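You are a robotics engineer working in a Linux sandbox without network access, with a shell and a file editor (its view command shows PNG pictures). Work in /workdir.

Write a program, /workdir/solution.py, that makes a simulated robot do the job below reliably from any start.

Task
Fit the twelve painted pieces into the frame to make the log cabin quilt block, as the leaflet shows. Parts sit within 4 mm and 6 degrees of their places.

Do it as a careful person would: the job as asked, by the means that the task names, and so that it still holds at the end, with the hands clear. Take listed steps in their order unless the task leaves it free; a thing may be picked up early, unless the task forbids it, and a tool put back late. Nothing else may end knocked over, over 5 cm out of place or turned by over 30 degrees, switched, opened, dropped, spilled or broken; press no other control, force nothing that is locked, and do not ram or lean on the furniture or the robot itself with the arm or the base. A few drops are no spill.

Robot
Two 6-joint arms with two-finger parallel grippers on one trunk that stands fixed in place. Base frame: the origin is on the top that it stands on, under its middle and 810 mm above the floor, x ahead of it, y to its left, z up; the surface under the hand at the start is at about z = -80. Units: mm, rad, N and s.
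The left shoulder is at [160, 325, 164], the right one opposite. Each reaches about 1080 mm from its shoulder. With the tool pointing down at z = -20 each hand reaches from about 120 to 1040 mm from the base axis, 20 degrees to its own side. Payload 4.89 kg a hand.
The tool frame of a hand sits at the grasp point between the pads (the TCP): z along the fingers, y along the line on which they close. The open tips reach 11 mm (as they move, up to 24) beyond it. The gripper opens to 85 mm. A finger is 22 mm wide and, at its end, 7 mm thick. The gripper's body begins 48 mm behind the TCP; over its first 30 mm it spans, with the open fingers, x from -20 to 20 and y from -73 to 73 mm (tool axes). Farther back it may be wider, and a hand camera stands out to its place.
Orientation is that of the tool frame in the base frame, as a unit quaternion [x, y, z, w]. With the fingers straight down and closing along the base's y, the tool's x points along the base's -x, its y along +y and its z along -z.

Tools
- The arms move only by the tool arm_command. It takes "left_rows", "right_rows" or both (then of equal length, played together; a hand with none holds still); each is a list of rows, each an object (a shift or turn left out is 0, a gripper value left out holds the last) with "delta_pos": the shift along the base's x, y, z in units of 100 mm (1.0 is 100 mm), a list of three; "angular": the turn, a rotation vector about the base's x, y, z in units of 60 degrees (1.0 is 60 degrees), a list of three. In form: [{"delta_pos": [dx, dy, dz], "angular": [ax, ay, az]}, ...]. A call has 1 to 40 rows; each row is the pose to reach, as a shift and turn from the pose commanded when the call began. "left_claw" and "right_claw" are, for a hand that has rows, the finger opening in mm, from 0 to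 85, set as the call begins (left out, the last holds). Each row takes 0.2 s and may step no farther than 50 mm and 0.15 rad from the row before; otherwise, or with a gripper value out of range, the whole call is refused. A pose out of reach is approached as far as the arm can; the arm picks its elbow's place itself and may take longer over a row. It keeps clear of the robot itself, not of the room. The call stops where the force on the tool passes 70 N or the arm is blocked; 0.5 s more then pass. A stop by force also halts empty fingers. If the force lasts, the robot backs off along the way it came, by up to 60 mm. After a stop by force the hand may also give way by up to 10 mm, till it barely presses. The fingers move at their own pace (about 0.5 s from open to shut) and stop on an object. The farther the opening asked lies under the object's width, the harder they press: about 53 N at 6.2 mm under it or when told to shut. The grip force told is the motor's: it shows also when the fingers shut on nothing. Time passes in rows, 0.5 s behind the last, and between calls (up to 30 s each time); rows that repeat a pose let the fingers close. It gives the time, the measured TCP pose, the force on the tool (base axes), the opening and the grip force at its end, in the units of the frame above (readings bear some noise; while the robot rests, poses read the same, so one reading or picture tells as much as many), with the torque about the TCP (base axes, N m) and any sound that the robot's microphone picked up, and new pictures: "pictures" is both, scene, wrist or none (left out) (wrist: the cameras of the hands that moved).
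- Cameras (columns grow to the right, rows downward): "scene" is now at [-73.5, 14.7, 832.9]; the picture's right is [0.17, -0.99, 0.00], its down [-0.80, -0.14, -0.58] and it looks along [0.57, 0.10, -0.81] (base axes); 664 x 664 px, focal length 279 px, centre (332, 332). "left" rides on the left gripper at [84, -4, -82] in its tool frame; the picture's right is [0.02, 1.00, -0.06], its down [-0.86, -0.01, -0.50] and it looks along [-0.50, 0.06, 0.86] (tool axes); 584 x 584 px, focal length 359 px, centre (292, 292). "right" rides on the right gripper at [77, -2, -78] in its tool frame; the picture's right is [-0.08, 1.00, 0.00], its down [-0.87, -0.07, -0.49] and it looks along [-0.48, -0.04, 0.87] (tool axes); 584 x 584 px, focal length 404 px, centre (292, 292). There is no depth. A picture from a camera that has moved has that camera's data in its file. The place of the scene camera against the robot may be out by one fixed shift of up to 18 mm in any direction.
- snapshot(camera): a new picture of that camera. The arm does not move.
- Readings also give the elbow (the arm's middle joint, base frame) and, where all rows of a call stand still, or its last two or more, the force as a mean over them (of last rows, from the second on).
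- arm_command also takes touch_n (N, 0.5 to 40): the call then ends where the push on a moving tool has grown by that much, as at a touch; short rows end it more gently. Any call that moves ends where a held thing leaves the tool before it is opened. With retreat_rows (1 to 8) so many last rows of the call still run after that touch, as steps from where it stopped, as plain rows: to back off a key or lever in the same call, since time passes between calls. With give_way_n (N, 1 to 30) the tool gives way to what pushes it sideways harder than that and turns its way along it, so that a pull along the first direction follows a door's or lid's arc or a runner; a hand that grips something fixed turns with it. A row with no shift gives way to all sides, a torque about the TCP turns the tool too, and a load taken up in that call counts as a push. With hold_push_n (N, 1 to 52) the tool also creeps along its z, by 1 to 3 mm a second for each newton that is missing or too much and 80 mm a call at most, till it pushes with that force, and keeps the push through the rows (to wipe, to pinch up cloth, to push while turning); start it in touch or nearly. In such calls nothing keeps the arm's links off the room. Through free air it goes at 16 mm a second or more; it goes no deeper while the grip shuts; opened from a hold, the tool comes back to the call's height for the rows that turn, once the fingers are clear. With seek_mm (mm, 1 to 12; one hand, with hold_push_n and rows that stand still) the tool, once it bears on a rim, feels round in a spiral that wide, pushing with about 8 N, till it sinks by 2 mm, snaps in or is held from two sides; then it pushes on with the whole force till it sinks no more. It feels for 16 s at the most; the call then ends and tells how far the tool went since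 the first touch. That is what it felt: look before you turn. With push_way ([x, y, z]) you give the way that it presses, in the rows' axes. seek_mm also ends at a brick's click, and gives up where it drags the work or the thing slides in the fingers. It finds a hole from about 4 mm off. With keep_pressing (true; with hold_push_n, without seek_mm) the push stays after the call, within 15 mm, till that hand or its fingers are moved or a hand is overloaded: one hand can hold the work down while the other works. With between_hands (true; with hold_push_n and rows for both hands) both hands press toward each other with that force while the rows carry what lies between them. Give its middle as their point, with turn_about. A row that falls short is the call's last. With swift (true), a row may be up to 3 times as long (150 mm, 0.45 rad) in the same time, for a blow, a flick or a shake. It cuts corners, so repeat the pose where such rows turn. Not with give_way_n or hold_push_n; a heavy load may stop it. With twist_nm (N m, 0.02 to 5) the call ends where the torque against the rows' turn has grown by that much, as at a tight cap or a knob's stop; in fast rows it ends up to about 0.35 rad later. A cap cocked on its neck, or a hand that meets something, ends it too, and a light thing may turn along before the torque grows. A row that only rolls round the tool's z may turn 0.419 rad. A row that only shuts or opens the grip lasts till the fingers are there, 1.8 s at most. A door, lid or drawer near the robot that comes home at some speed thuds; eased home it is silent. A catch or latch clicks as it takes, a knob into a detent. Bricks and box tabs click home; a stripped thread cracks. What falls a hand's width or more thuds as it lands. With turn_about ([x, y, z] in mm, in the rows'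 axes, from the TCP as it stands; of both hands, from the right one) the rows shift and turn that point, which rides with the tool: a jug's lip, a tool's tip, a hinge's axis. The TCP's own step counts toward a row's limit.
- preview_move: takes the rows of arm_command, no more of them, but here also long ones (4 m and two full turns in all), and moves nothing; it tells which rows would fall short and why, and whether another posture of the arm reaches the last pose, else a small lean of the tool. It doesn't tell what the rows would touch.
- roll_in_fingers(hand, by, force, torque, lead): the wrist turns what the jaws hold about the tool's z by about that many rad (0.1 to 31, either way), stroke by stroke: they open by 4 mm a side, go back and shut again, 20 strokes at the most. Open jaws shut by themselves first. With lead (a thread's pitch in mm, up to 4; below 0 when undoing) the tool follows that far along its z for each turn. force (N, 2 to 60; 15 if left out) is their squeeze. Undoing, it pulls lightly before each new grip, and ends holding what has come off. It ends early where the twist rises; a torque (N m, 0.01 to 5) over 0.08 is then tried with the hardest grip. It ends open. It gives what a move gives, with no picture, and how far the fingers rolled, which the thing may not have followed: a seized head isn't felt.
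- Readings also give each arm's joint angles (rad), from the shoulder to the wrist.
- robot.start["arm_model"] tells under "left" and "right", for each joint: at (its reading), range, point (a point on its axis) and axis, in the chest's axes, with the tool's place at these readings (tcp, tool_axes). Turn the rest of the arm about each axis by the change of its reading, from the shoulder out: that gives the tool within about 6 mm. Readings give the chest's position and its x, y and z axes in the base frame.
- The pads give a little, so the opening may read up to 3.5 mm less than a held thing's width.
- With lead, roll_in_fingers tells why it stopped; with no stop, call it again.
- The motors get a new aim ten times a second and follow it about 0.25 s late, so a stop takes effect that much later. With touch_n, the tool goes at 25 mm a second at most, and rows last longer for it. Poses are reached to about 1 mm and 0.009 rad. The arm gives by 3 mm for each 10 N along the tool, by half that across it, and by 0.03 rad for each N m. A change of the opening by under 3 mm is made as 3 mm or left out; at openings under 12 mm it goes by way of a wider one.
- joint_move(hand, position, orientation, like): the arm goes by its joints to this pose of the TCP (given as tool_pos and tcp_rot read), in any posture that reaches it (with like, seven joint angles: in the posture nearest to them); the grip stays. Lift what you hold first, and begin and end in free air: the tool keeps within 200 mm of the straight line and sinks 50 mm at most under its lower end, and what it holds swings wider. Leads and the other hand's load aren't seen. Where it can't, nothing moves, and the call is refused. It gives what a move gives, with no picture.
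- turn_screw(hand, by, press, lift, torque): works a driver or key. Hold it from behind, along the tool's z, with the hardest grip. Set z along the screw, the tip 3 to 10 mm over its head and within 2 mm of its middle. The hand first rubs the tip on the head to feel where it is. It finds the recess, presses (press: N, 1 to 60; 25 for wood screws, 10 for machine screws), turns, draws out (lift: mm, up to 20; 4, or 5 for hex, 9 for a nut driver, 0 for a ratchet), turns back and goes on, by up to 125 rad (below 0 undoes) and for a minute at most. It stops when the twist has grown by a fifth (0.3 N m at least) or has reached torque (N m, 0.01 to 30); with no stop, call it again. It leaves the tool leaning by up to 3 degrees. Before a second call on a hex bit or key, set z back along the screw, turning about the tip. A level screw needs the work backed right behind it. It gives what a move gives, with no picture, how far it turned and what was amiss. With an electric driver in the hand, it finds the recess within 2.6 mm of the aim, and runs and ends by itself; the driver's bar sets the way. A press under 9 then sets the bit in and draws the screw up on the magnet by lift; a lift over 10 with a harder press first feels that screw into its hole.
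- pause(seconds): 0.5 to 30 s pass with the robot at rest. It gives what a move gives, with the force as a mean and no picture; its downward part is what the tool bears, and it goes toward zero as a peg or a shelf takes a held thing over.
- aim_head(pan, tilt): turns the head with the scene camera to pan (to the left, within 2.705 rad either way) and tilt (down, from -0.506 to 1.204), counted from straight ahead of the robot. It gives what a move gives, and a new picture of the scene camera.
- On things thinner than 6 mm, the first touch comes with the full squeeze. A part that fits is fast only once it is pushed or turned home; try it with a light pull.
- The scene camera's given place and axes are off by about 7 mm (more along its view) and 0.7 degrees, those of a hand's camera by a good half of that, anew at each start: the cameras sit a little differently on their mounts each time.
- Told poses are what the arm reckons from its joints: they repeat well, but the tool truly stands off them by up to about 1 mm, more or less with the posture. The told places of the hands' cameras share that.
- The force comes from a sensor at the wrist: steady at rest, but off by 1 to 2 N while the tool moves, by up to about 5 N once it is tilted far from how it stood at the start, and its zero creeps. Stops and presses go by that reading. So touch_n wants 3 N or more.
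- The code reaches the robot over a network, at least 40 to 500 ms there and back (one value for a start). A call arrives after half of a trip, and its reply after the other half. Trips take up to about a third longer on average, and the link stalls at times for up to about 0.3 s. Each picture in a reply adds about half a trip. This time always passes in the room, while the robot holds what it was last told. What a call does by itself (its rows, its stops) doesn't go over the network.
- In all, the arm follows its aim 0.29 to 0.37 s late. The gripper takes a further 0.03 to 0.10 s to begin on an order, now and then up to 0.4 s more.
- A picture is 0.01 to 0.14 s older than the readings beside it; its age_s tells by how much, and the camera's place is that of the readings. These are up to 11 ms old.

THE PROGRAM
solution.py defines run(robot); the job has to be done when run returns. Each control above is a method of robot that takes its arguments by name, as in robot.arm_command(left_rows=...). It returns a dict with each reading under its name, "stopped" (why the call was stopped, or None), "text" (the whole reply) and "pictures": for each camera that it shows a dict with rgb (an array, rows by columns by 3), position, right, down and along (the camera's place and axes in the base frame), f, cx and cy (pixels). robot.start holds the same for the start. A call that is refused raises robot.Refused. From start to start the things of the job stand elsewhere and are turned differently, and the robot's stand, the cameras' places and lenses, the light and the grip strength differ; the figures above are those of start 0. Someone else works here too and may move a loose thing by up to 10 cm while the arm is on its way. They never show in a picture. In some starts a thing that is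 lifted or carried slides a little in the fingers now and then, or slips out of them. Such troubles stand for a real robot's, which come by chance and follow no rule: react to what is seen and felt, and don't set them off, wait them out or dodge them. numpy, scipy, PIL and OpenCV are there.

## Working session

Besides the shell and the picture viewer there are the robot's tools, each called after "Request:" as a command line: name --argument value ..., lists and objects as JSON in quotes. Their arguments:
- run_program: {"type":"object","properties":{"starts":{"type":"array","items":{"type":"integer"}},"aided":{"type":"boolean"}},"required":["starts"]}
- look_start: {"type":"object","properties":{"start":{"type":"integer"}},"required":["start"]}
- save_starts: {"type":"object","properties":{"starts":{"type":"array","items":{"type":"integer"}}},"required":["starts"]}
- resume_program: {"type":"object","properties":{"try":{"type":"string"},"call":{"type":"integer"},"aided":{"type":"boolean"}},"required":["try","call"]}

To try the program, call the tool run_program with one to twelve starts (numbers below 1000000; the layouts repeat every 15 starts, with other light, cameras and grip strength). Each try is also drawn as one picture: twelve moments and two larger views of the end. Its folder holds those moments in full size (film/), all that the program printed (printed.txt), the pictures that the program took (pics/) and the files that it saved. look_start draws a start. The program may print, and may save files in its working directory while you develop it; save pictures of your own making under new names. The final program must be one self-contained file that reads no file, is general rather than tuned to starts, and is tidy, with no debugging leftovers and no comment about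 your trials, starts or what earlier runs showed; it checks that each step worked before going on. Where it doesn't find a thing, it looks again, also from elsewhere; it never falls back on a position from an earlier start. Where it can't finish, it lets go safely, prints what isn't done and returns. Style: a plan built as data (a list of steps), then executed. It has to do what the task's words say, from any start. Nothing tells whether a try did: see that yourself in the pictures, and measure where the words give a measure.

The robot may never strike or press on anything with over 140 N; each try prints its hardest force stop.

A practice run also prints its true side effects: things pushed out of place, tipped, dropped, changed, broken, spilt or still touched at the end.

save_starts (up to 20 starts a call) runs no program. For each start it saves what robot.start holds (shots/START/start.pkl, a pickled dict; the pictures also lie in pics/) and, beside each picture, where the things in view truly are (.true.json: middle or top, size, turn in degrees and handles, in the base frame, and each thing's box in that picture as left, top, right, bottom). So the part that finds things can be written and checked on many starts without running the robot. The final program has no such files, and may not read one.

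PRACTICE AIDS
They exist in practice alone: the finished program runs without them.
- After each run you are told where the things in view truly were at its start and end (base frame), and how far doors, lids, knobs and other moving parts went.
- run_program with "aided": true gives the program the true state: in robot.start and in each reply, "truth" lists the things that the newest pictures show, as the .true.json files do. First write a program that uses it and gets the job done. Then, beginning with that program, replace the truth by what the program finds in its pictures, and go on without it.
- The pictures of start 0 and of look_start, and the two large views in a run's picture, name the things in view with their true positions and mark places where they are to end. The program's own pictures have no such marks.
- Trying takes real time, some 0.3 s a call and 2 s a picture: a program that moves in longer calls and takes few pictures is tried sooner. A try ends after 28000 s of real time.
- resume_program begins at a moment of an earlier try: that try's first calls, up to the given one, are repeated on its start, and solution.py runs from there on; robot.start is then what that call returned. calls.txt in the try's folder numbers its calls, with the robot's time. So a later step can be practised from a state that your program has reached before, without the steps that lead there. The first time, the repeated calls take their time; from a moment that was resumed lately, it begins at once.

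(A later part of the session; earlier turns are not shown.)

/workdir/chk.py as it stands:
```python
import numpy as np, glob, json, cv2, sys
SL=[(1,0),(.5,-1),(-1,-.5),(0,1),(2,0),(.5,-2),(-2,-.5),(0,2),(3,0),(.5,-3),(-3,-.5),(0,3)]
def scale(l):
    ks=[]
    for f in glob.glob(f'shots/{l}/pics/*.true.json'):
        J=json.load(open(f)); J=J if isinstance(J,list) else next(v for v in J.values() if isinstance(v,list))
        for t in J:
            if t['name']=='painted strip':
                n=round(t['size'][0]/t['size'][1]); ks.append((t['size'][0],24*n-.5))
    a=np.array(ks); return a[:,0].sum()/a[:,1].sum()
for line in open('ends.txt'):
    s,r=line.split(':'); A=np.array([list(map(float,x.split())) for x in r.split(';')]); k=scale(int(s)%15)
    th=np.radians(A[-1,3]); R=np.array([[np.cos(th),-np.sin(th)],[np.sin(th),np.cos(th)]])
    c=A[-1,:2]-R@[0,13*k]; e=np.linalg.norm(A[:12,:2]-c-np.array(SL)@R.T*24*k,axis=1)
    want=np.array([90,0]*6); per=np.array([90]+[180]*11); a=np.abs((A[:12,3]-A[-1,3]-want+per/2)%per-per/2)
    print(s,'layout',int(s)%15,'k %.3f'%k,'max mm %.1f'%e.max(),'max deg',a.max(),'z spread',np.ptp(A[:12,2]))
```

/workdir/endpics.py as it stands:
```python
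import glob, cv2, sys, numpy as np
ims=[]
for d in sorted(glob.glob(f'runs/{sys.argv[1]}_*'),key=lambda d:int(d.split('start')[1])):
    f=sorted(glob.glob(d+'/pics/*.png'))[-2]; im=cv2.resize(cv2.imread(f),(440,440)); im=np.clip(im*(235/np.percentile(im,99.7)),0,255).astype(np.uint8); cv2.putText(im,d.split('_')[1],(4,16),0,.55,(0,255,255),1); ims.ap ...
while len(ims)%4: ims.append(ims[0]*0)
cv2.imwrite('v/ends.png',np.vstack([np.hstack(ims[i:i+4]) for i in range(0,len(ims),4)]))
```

Request:
run_program --starts '[50014,50015,50016,50017,50018,50019,50020]'

```text
start 50014: the program ran to its end; ended at 636 s after 217 calls; force stops 0; side effects: none; picture: runs/043_start50014/film.png
truly, at the start (base frame, mm): painted square middle [578.0, -357.0, -65.0], turned 25.0 degrees; painted strip middle [441.0, -390.0, -65.0], turned -148.0 degrees; painted strip middle [899.0, -176.0, -65.0], turned 93.0 degrees; painted strip middle [687.0, -123.0, -65.0], turned 22.0 degrees; painted strip middle [1053.0, -189.0, -65.0], turned 173.0 degrees; painted strip middle [977.0, -346.0, -65.0], turned -3.0 degrees; painted strip middle [448.0, -131.0, -65.0], turned -5.0 degrees; painted strip middle [983.0, -399.0, -65.0], turned 163.0 degrees; painted strip middle [878.0, -290.0, -65.0], turned -105.0 degrees; painted strip middle [493.0, -231.0, -65.0], turned -148.0 degrees; painted strip middle [363.0, -300.0, -65.0], turned -80.0 degrees; painted strip middle [1005.0, -267.0, -65.0], turned -174.0 degrees; block frame middle [735.0, -295.0, -56.0], turned 177.0 degrees; block leaflet middle [801.0, -588.0, 70.0], turned -170.0 degrees
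truly, at the end (base frame, mm): painted square middle [712.0, -281.0, -52.0], turned -3.0 degrees; painted strip middle [724.0, -258.0, -52.0], turned 177.0 degrees; painted strip middle [759.0, -272.0, -52.0], turned 87.0 degrees; painted strip middle [733.0, -305.0, -52.0], turned -3.0 degrees; painted strip middle [688.0, -279.0, -52.0], turned -93.0 degrees; painted strip middle [725.0, -234.0, -52.0], turned -3.0 degrees; painted strip middle [782.0, -272.0, -52.0], turned -93.0 degrees; painted strip middle [732.0, -328.0, -52.0], turned 177.0 degrees; painted strip middle [664.0, -277.0, -52.0], turned -93.0 degrees; painted strip middle [726.0, -210.0, -52.0], turned 177.0 degrees; painted strip middle [805.0, -273.0, -52.0], turned -93.0 degrees; painted strip middle [731.0, -352.0, -52.0], turned 177.0 degrees; block frame middle [734.0, -295.0, -56.0], turned 177.0 degrees; block leaflet middle [801.0, -588.0, 70.0], turned -170.0 degrees
The block is complete.

start 50015: the program ran to its end; ended at 672 s after 225 calls; force stops 0; side effects: none; picture: runs/043_start50015/film.png
truly, at the start (base frame, mm): painted square middle [618.0, -107.0, -66.0], turned 114.0 degrees; painted strip middle [598.0, -178.0, -66.0], turned -21.0 degrees; painted strip middle [707.0, -85.0, -66.0], turned -132.0 degrees; painted strip middle [420.0, -198.0, -66.0], turned 171.0 degrees; painted strip middle [964.0, -343.0, -66.0], turned 37.0 degrees; painted strip middle [848.0, -454.0, -66.0], turned 178.0 degrees; painted strip middle [491.0, -322.0, -66.0], turned -171.0 degrees; painted strip middle [967.0, -409.0, -66.0], turned 178.0 degrees; painted strip middle [1020.0, -218.0, -66.0], turned -140.0 degrees; painted strip middle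 [463.0, -124.0, -66.0], turned 18.0 degrees; painted strip middle [578.0, -260.0, -66.0], turned -172.0 degrees; painted strip middle [937.0, -179.0, -64.0], turned -89.0 degrees; block leaflet middle [674.0, -592.0, 50.0], turned 178.0 degrees
truly, at the end (base frame, mm): painted square middle [757.0, -259.0, -53.0], turned 85.0 degrees; painted strip middle [772.0, -236.0, -53.0], turned -5.0 degrees; painted strip middle [808.0, -251.0, -53.0], turned -95.0 degrees; painted strip middle [779.0, -286.0, -53.0], turned 175.0 degrees; painted strip middle [732.0, -257.0, -53.0], turned 85.0 degrees; painted strip middle [774.0, -210.0, -53.0], turned 174.0 degrees; painted strip middle [833.0, -253.0, -53.0], turned -95.0 degrees; painted strip middle [777.0, -311.0, -53.0], turned 175.0 degrees; painted strip middle [706.0, -254.0, -53.0], turned -95.0 degrees; painted strip middle [776.0, -184.0, -53.0], turned -5.0 degrees; painted strip middle [858.0, -255.0, -53.0], turned -95.0 degrees; painted strip middle [775.0, -337.0, -53.0], turned 175.0 degrees; block frame middle [781.0, -275.0, -58.0], turned 175.0 degrees; block leaflet middle [674.0, -592.0, 50.0], turned 178.0 degrees
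Fitting the white square: it isn't where it was.
The block is complete.

start 50016: the program ran to its end; ended at 750 s after 248 calls; force stops 0; side effects: none; picture: runs/043_start50016/film.png
truly, at the start (base frame, mm): painted square middle [572.0, -230.0, -68.0], turned -85.0 degrees; painted strip middle [714.0, -98.0, -68.0], turned 168.0 degrees; painted strip middle [901.0, -297.0, -68.0], turned -151.0 degrees; painted strip middle [580.0, -378.0, -68.0], turned 62.0 degrees; painted strip middle [964.0, -424.0, -68.0], turned -135.0 degrees; painted strip middle [865.0, -91.0, -68.0], turned 164.0 degrees; painted strip middle [441.0, -201.0, -68.0], turned -1.0 degrees; painted strip middle [936.0, -357.0, -68.0], turned 173.0 degrees; painted strip middle [968.0, -165.0, -68.0], turned -168.0 degrees; painted strip middle [603.0, -80.0, -68.0], turned 6.0 degrees; painted strip middle [759.0, -431.0, -68.0], turned -165.0 degrees; painted strip middle [1086.0, -302.0, -68.0], turned -65.0 degrees; block leaflet middle [667.0, -608.0, 65.0], turned -179.0 degrees
truly, at the end (base frame, mm): painted square middle [718.0, -247.0, -56.0], turned -93.0 degrees; painted strip middle [730.0, -226.0, -56.0], turned 177.0 degrees; painted strip middle [762.0, -238.0, -56.0], turned -93.0 degrees; painted strip middle [738.0, -270.0, -56.0], turned -3.0 degrees; painted strip middle [695.0, -245.0, -56.0], turned -93.0 degrees; painted strip middle [731.0, -203.0, -56.0], turned 176.0 degrees; painted strip middle [784.0, -239.0, -56.0], turned -93.0 degrees; painted strip middle [737.0, -292.0, -56.0], turned 177.0 degrees; painted strip middle [673.0, -244.0, -56.0], turned -93.0 degrees; painted strip middle [732.0, -180.0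, -56.0], turned -3.0 degrees; painted strip middle [806.0, -240.0, -56.0], turned -93.0 degrees; painted strip middle [736.0, -314.0, -56.0], turned -3.0 degrees; block frame middle [739.0, -260.0, -60.0], turned 177.0 degrees; block leaflet middle [667.0, -608.0, 65.0], turned -179.0 degrees
Fitting the short navy strip: it slipped out of the fingers.
The block is complete.

start 50017: the program ran to its end; ended at 694 s after 234 calls; force stops 0; side effects: none; picture: runs/043_start50017/film.png
truly, at the start (base frame, mm): painted square middle [760.0, -116.0, -65.0], turned -48.0 degrees; painted strip middle [466.0, -273.0, -65.0], turned 146.0 degrees; painted strip middle [943.0, -327.0, -65.0], turned 33.0 degrees; painted strip middle [486.0, -400.0, -65.0], turned -55.0 degrees; painted strip middle [921.0, -223.0, -65.0], turned -90.0 degrees; painted strip middle [980.0, -575.0, -65.0], turned 21.0 degrees; painted strip middle [541.0, -119.0, -65.0], turned 19.0 degrees; painted strip middle [984.0, -392.0, -65.0], turned 179.0 degrees; painted strip middle [1013.0, -178.0, -65.0], turned -178.0 degrees; painted strip middle [595.0, -237.0, -65.0], turned 122.0 degrees; painted strip middle [553.0, -330.0, -65.0], turned -180.0 degrees; painted strip middle [1086.0, -313.0, -65.0], turned 154.0 degrees; block leaflet middle [681.0, -613.0, 49.0], turned 164.0 degrees
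truly, at the end (base frame, mm): painted square middle [760.0, -281.0, -52.0], turned -92.0 degrees; painted strip middle [773.0, -257.0, -52.0], turned 178.0 degrees; painted strip middle [809.0, -271.0, -52.0], turned 88.0 degrees; painted strip middle [783.0, -306.0, -52.0], turned -2.0 degrees; painted strip middle [735.0, -280.0, -52.0], turned -92.0 degrees; painted strip middle [773.0, -233.0, -52.0], turned -2.0 degrees; painted strip middle [833.0, -271.0, -52.0], turned 88.0 degrees; painted strip middle [782.0, -330.0, -52.0], turned 178.0 degrees; painted strip middle [710.0, -278.0, -52.0], turned -92.0 degrees; painted strip middle [774.0, -208.0, -52.0], turned 178.0 degrees; painted strip middle [857.0, -272.0, -52.0], turned -92.0 degrees; painted strip middle [781.0, -354.0, -52.0], turned 178.0 degrees; block frame middle [784.0, -295.0, -56.0], turned 178.0 degrees; block leaflet middle [681.0, -613.0, 49.0], turned 164.0 degrees
Fitting the white square: it isn't where it was.
The block is complete.

start 50018: the program ran to its end; ended at 731 s after 259 calls; force stops 0; side effects: none; picture: runs/043_start50018/film.png
truly, at the start (base frame, mm): painted square middle [605.0, -273.0, -67.0], turned 23.0 degrees; painted strip middle [569.0, -515.0, -67.0], turned -33.0 degrees; painted strip middle [906.0, -193.0, -67.0], turned -161.0 degrees; painted strip middle [389.0, -344.0, -67.0], turned -94.0 degrees; painted strip middle [935.0, -569.0, -67.0], turned -57.0 degrees; painted strip middle [1067.0, -285.0, -67.0], turned 4.0 degrees; painted strip middle [743.0, -182.0, -67.0], turned 154.0 degrees; painted strip middle [976.0, -473.0, -67.0], turned 175.0 degrees; painted strip middle [972.0, -234.0, -67.0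], turned 100.0 degrees; painted strip middle [542.0, -202.0, -67.0], turned -160.0 degrees; painted strip middle [548.0, -400.0, -67.0], turned -173.0 degrees; painted strip middle [1051.0, -364.0, -67.0], turned 177.0 degrees; block leaflet middle [646.0, -673.0, 54.0], turned -176.0 degrees; block frame middle [773.0, -363.0, -59.0], turned 178.0 degrees
truly, at the end (base frame, mm): painted square middle [750.0, -349.0, -54.0], turned -2.0 degrees; painted strip middle [762.0, -326.0, -54.0], turned -2.0 degrees; painted strip middle [797.0, -339.0, -54.0], turned -92.0 degrees; painted strip middle [772.0, -373.0, -54.0], turned 178.0 degrees; painted strip middle [726.0, -348.0, -54.0], turned -92.0 degrees; painted strip middle [762.0, -302.0, -54.0], turned -2.0 degrees; painted strip middle [820.0, -339.0, -54.0], turned 88.0 degrees; painted strip middle [771.0, -396.0, -54.0], turned 178.0 degrees; painted strip middle [702.0, -347.0, -54.0], turned 88.0 degrees; painted strip middle [763.0, -278.0, -54.0], turned 178.0 degrees; painted strip middle [843.0, -339.0, -54.0], turned -92.0 degrees; painted strip middle [771.0, -420.0, -54.0], turned 179.0 degrees; block frame middle [773.0, -362.0, -59.0], turned 178.0 degrees; block leaflet middle [646.0, -673.0, 54.0], turned -176.0 degrees
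The block is complete.

start 50019: the program ran to its end; ended at 631 s after 224 calls; force stops 0; side effects: none; picture: runs/043_start50019/film.png
truly, at the start (base frame, mm): painted square middle [793.0, -183.0, -59.0], turned -82.0 degrees; painted strip middle [557.0, -374.0, -61.0], turned 119.0 degrees; painted strip middle [696.0, -147.0, -61.0], turned 10.0 degrees; painted strip middle [567.0, -268.0, -61.0], turned 144.0 degrees; painted strip middle [911.0, -392.0, -61.0], turned 174.0 degrees; painted strip middle [731.0, -484.0, -61.0], turned 173.0 degrees; painted strip middle [559.0, -176.0, -61.0], turned -31.0 degrees; painted strip middle [995.0, -468.0, -61.0], turned -165.0 degrees; painted strip middle [1011.0, -238.0, -61.0], turned -59.0 degrees; painted strip middle [403.0, -252.0, -61.0], turned 85.0 degrees; painted strip middle [424.0, -434.0, -61.0], turned 89.0 degrees; painted strip middle [1034.0, -342.0, -61.0], turned -179.0 degrees; block leaflet middle [732.0, -641.0, 70.0], turned 174.0 degrees; block frame middle [739.0, -324.0, -53.0], turned 175.0 degrees
truly, at the end (base frame, mm): painted square middle [716.0, -309.0, -48.0], turned -95.0 degrees; painted strip middle [729.0, -286.0, -48.0], turned 175.0 degrees; painted strip middle [765.0, -301.0, -48.0], turned 85.0 degrees; painted strip middle [737.0, -335.0, -48.0], turned 175.0 degrees; painted strip middle [691.0, -306.0, -48.0], turned -95.0 degrees; painted strip middle [731.0, -261.0, -48.0], turned 175.0 degrees; painted strip middle [788.0, -302.0, -48.0], turned -95.0 degrees; painted strip middle [735.0, -359.0, -48.0], turned 175.0 degrees; painted strip middle [666.0, -304.0, -48.0], turned -95.0 degrees; painted strip middle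 [733.0, -236.0, -48.0], turned -5.0 degrees; painted strip middle [813.0, -304.0, -48.0], turned 85.0 degrees; painted strip middle [733.0, -383.0, -48.0], turned 175.0 degrees; block frame middle [738.0, -324.0, -53.0], turned 175.0 degrees; block leaflet middle [732.0, -641.0, 70.0], turned 174.0 degrees
Fitting the short grey strip: it isn't where it was.
The block is complete.

start 50020: the program ran to its end; ended at 746 s after 250 calls; force stops 0; side effects: none; picture: runs/043_start50020/film.png
truly, at the start (base frame, mm): painted square middle [626.0, -52.0, -67.0], turned -140.0 degrees; painted strip middle [600.0, -403.0, -67.0], turned 144.0 degrees; painted strip middle [685.0, -65.0, -67.0], turned -171.0 degrees; painted strip middle [550.0, -102.0, -67.0], turned 172.0 degrees; painted strip middle [829.0, -70.0, -67.0], turned 72.0 degrees; painted strip middle [988.0, -254.0, -67.0], turned 25.0 degrees; painted strip middle [437.0, -239.0, -67.0], turned 25.0 degrees; painted strip middle [986.0, -381.0, -67.0], turned 167.0 degrees; painted strip middle [983.0, -128.0, -67.0], turned -162.0 degrees; painted strip middle [434.0, -140.0, -67.0], turned -149.0 degrees; painted strip middle [551.0, -219.0, -67.0], turned -90.0 degrees; painted strip middle [819.0, -390.0, -67.0], turned -169.0 degrees; block leaflet middle [736.0, -556.0, 59.0], turned 179.0 degrees; block frame middle [740.0, -232.0, -59.0], turned 179.0 degrees
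truly, at the end (base frame, mm): painted square middle [717.0, -218.0, -55.0], turned 179.0 degrees; painted strip middle [728.0, -197.0, -55.0], turned 179.0 degrees; painted strip middle [761.0, -208.0, -55.0], turned 89.0 degrees; painted strip middle [738.0, -241.0, -55.0], turned 179.0 degrees; painted strip middle [694.0, -217.0, -55.0], turned 89.0 degrees; painted strip middle [728.0, -174.0, -55.0], turned -2.0 degrees; painted strip middle [783.0, -208.0, -55.0], turned 89.0 degrees; painted strip middle [738.0, -262.0, -55.0], turned 179.0 degrees; painted strip middle [672.0, -217.0, -55.0], turned -91.0 degrees; painted strip middle [729.0, -151.0, -55.0], turned 179.0 degrees; painted strip middle [806.0, -208.0, -55.0], turned -91.0 degrees; painted strip middle [738.0, -285.0, -55.0], turned 179.0 degrees; block frame middle [739.0, -231.0, -59.0], turned 179.0 degrees; block leaflet middle [736.0, -556.0, 59.0], turned 179.0 degrees
Fitting the long blue strip: it slipped out of the fingers.
Fitting the short grey strip: it slipped out of the fingers.
Fitting the short navy strip: it slipped out of the fingers.
The block is complete.
```

```bash
cd /workdir && md5sum solution.py final_5.py && cat > ends.txt <<'E'
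50014: 712 -281 -52 -3; 724 -258 -52 177; 759 -272 -52 87; 733 -305 -52 -3; 688 -279 -52 -93; 725 -234 -52 -3; 782 -272 -52 -93; 732 -328 -52 177; 664 -277 -52 -93; 726 -210 -52 177; 805 -273 -52 -93; 731 -352 -52 177; 734 -295 -56 177
50015: 757 -259 -53 85; 772 -236 -53 -5; 808 -251 -53 -95; 779 -286 -53 175; 732 -257 -53 85; 774 -210 -53 174; 833 -253 -53 -95; 777 -311 -53 175; 706 -254 -53 -95; 776 -184 -53 -5; 858 -255 -53 -95; 775 -337 -53 175; 781 -275 -58 175
50016: 718 -247 -56 -93; 730 -226 -56 177; 762 -238 -56 -93; 738 -270 -56 -3; 695 -245 -56 -93; 731 -203 -56 176; 784 -239 -56 -93; 737 -292 -56 177; 673 -244 -56 -93; 732 -180 -56 -3; 806 -240 -56 -93; 736 -314 -56 -3; 739 -260 -60 177
50017: 760 -281 -52 -92; 773 -257 -52 178; 809 -271 -52 88; 783 -306 -52 -2; 735 -280 -52 -92; 773 -233 -52 -2; 833 -271 -52 88; 782 -330 -52 178; 710 -278 -52 -92; 774 -208 -52 178; 857 -272 -52 -92; 781 -354 -52 178; 784 -295 -56 178
50018: 750 -349 -54 -2; 762 -326 -54 -2; 797 -339 -54 -92; 772 -373 -54 178; 726 -348 -54 -92; 762 -302 -54 -2; 820 -339 -54 88; 771 -396 -54 178; 702 -347 -54 88; 763 -278 -54 178; 843 -339 -54 -92; 771 -420 -54 179; 773 -362 -59 178
50019: 716 -309 -48 -95; 729 -286 -48 175; 765 -301 -48 85; 737 -335 -48 175; 691 -306 -48 -95; 731 -261 -48 175; 788 -302 -48 -95; 735 -359 -48 175; 666 -304 -48 -95; 733 -236 -48 -5; 813 -304 -48 85; 733 -383 -48 175; 738 -324 -53 175
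50020: 717 -218 -55 179; 728 -197 -55 179; 761 -208 -55 89; 738 -241 -55 179; 694 -217 -55 89; 728 -174 -55 -2; 783 -208 -55 89; 738 -262 -55 179; 672 -217 -55 -91; 729 -151 -55 179; 806 -208 -55 -91; 738 -285 -55 179; 739 -231 -59 179
E
python3 chk.py; cp ends.txt ends_043.txt; grep -c slipped runs/04[23]*/printed.txt | grep -v ':0'; cat runs/04[23]*/printed.txt | sed 's/.*: //' | sort | uniq -c; sed -i 's/sys.argv\[1\]/sys.argv[1]/' endpics.py; python3 endpics.py '04[23]'
```

```text
f4ad3a7d7ff91600ef1e1d75d57dec2f  solution.py
f4ad3a7d7ff91600ef1e1d75d57dec2f  final_5.py
50014 layout 4 k 0.983 max mm 1.5 max deg 0.0 z spread 0.0
50015 layout 5 k 1.053 max mm 1.1 max deg 1.0 z spread 0.0
50016 layout 6 k 0.926 max mm 0.9 max deg 1.0 z spread 0.0
50017 layout 7 k 1.018 max mm 1.7 max deg 0.0 z spread 0.0
50018 layout 8 k 0.982 max mm 1.8 max deg 1.0 z spread 0.0
50019 layout 9 k 1.018 max mm 1.3 max deg 0.0 z spread 0.0
50020 layout 10 k 0.932 max mm 1.7 max deg 1.0 z spread 0.0
runs/042_start50012/printed.txt:3
runs/042_start50021/printed.txt:6
runs/042_start50024/printed.txt:2
runs/043_start50016/printed.txt:1
runs/043_start50020/printed.txt:3
     15 The block is complete.
      6 it isn't where it was.
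     15 it slipped out of the fingers.
      1 the fingers didn't close on it.
```

View /workdir/v/ends.png

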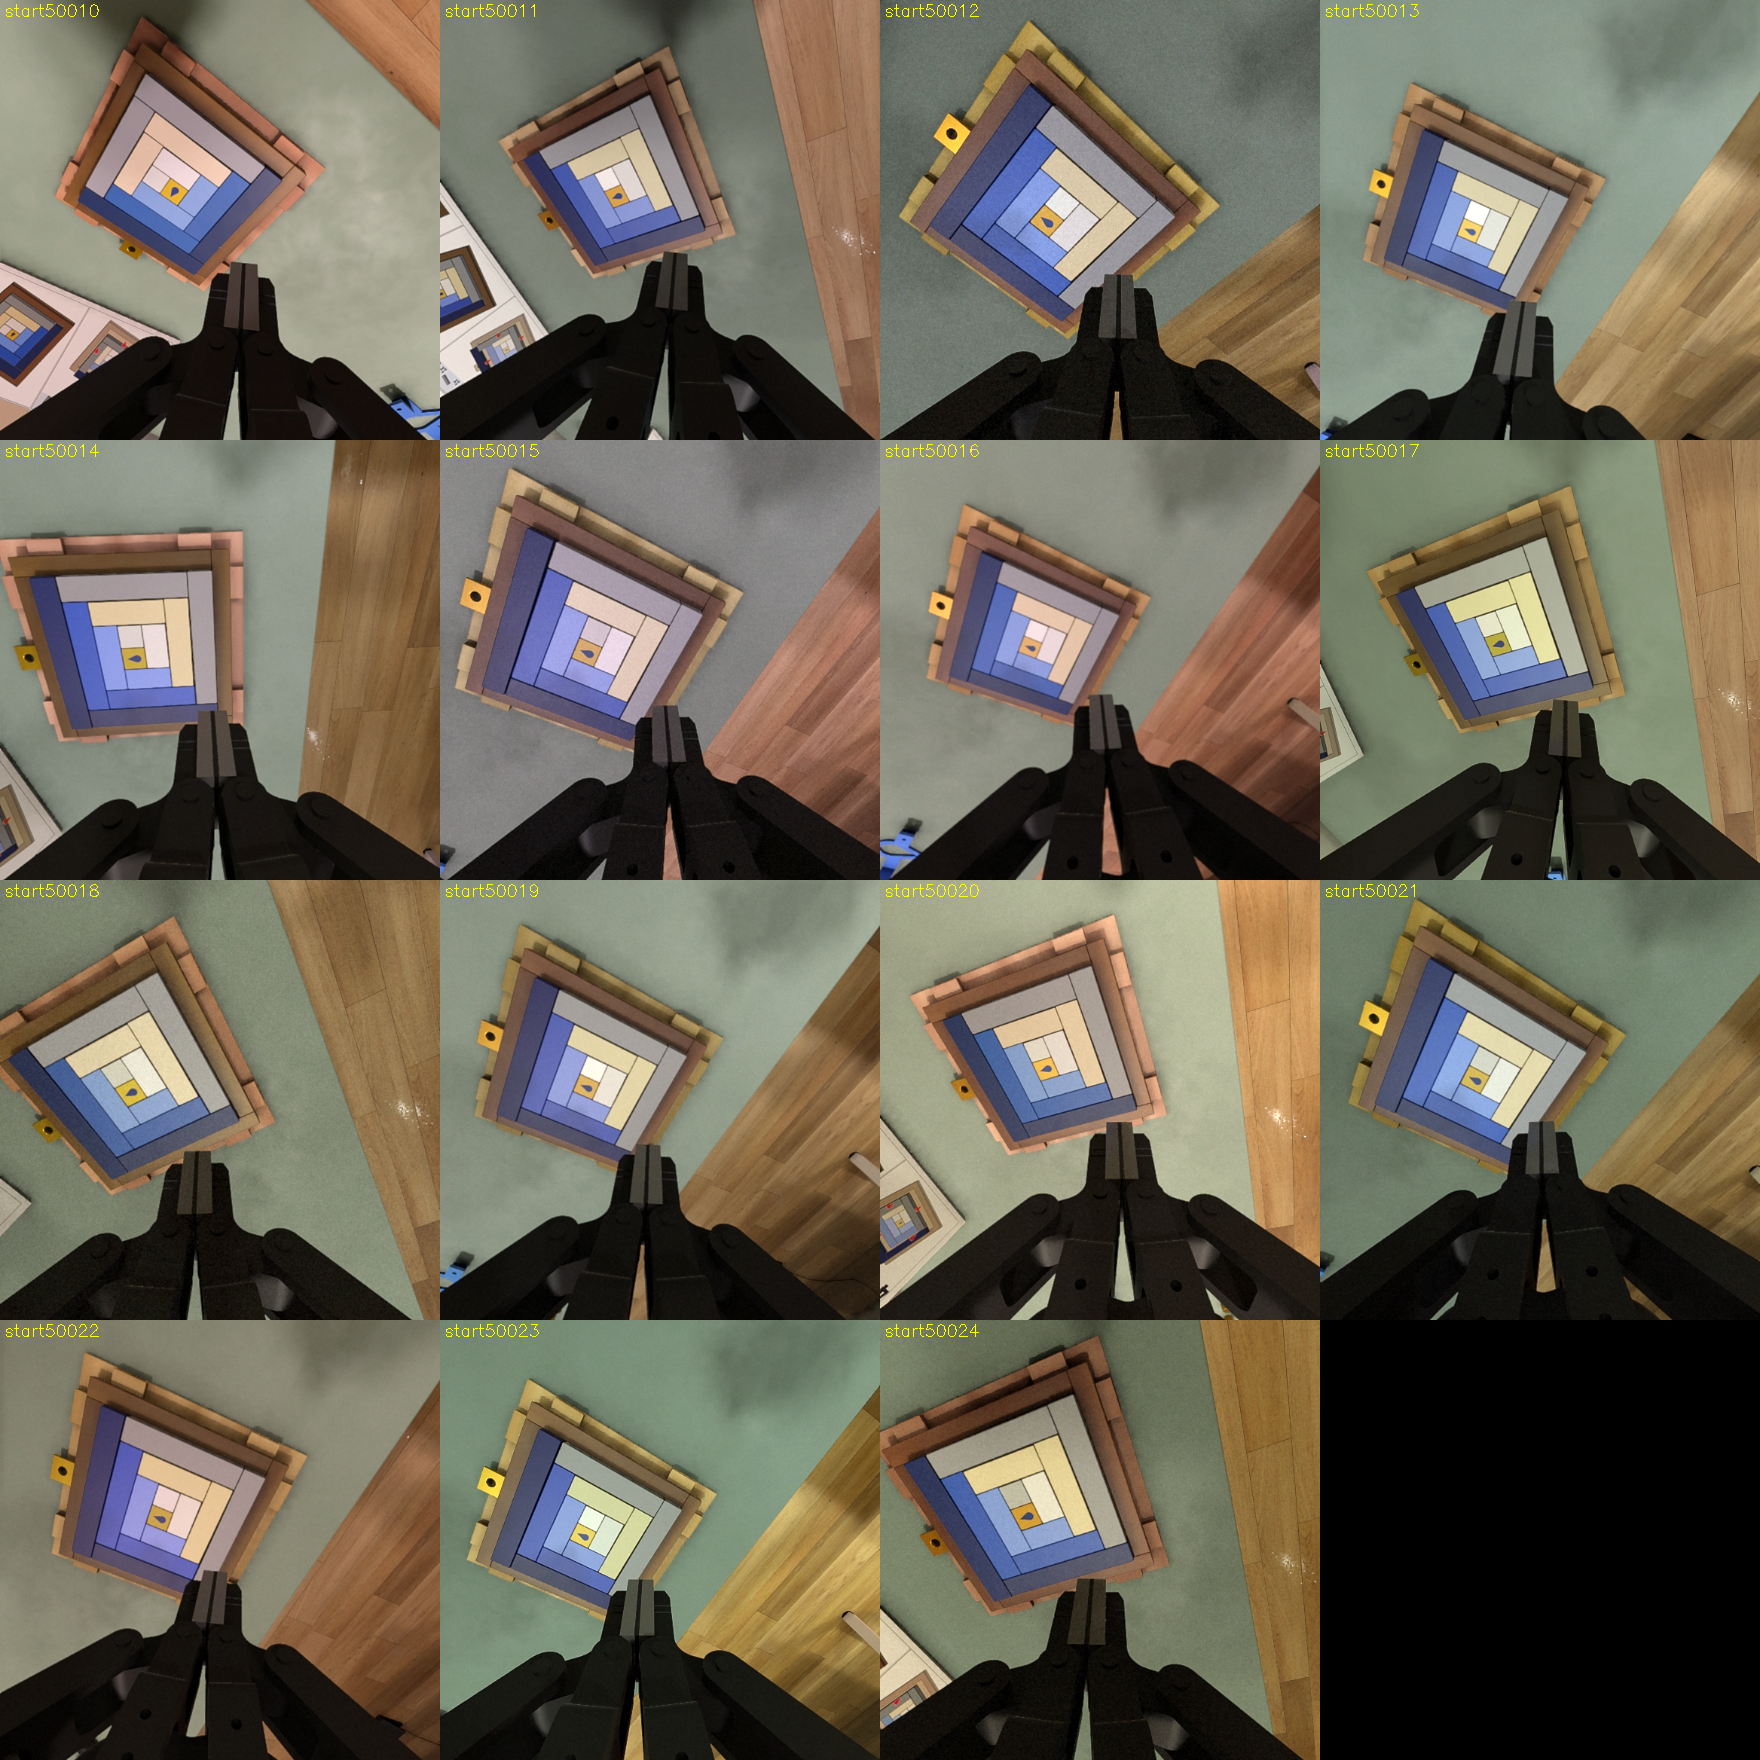

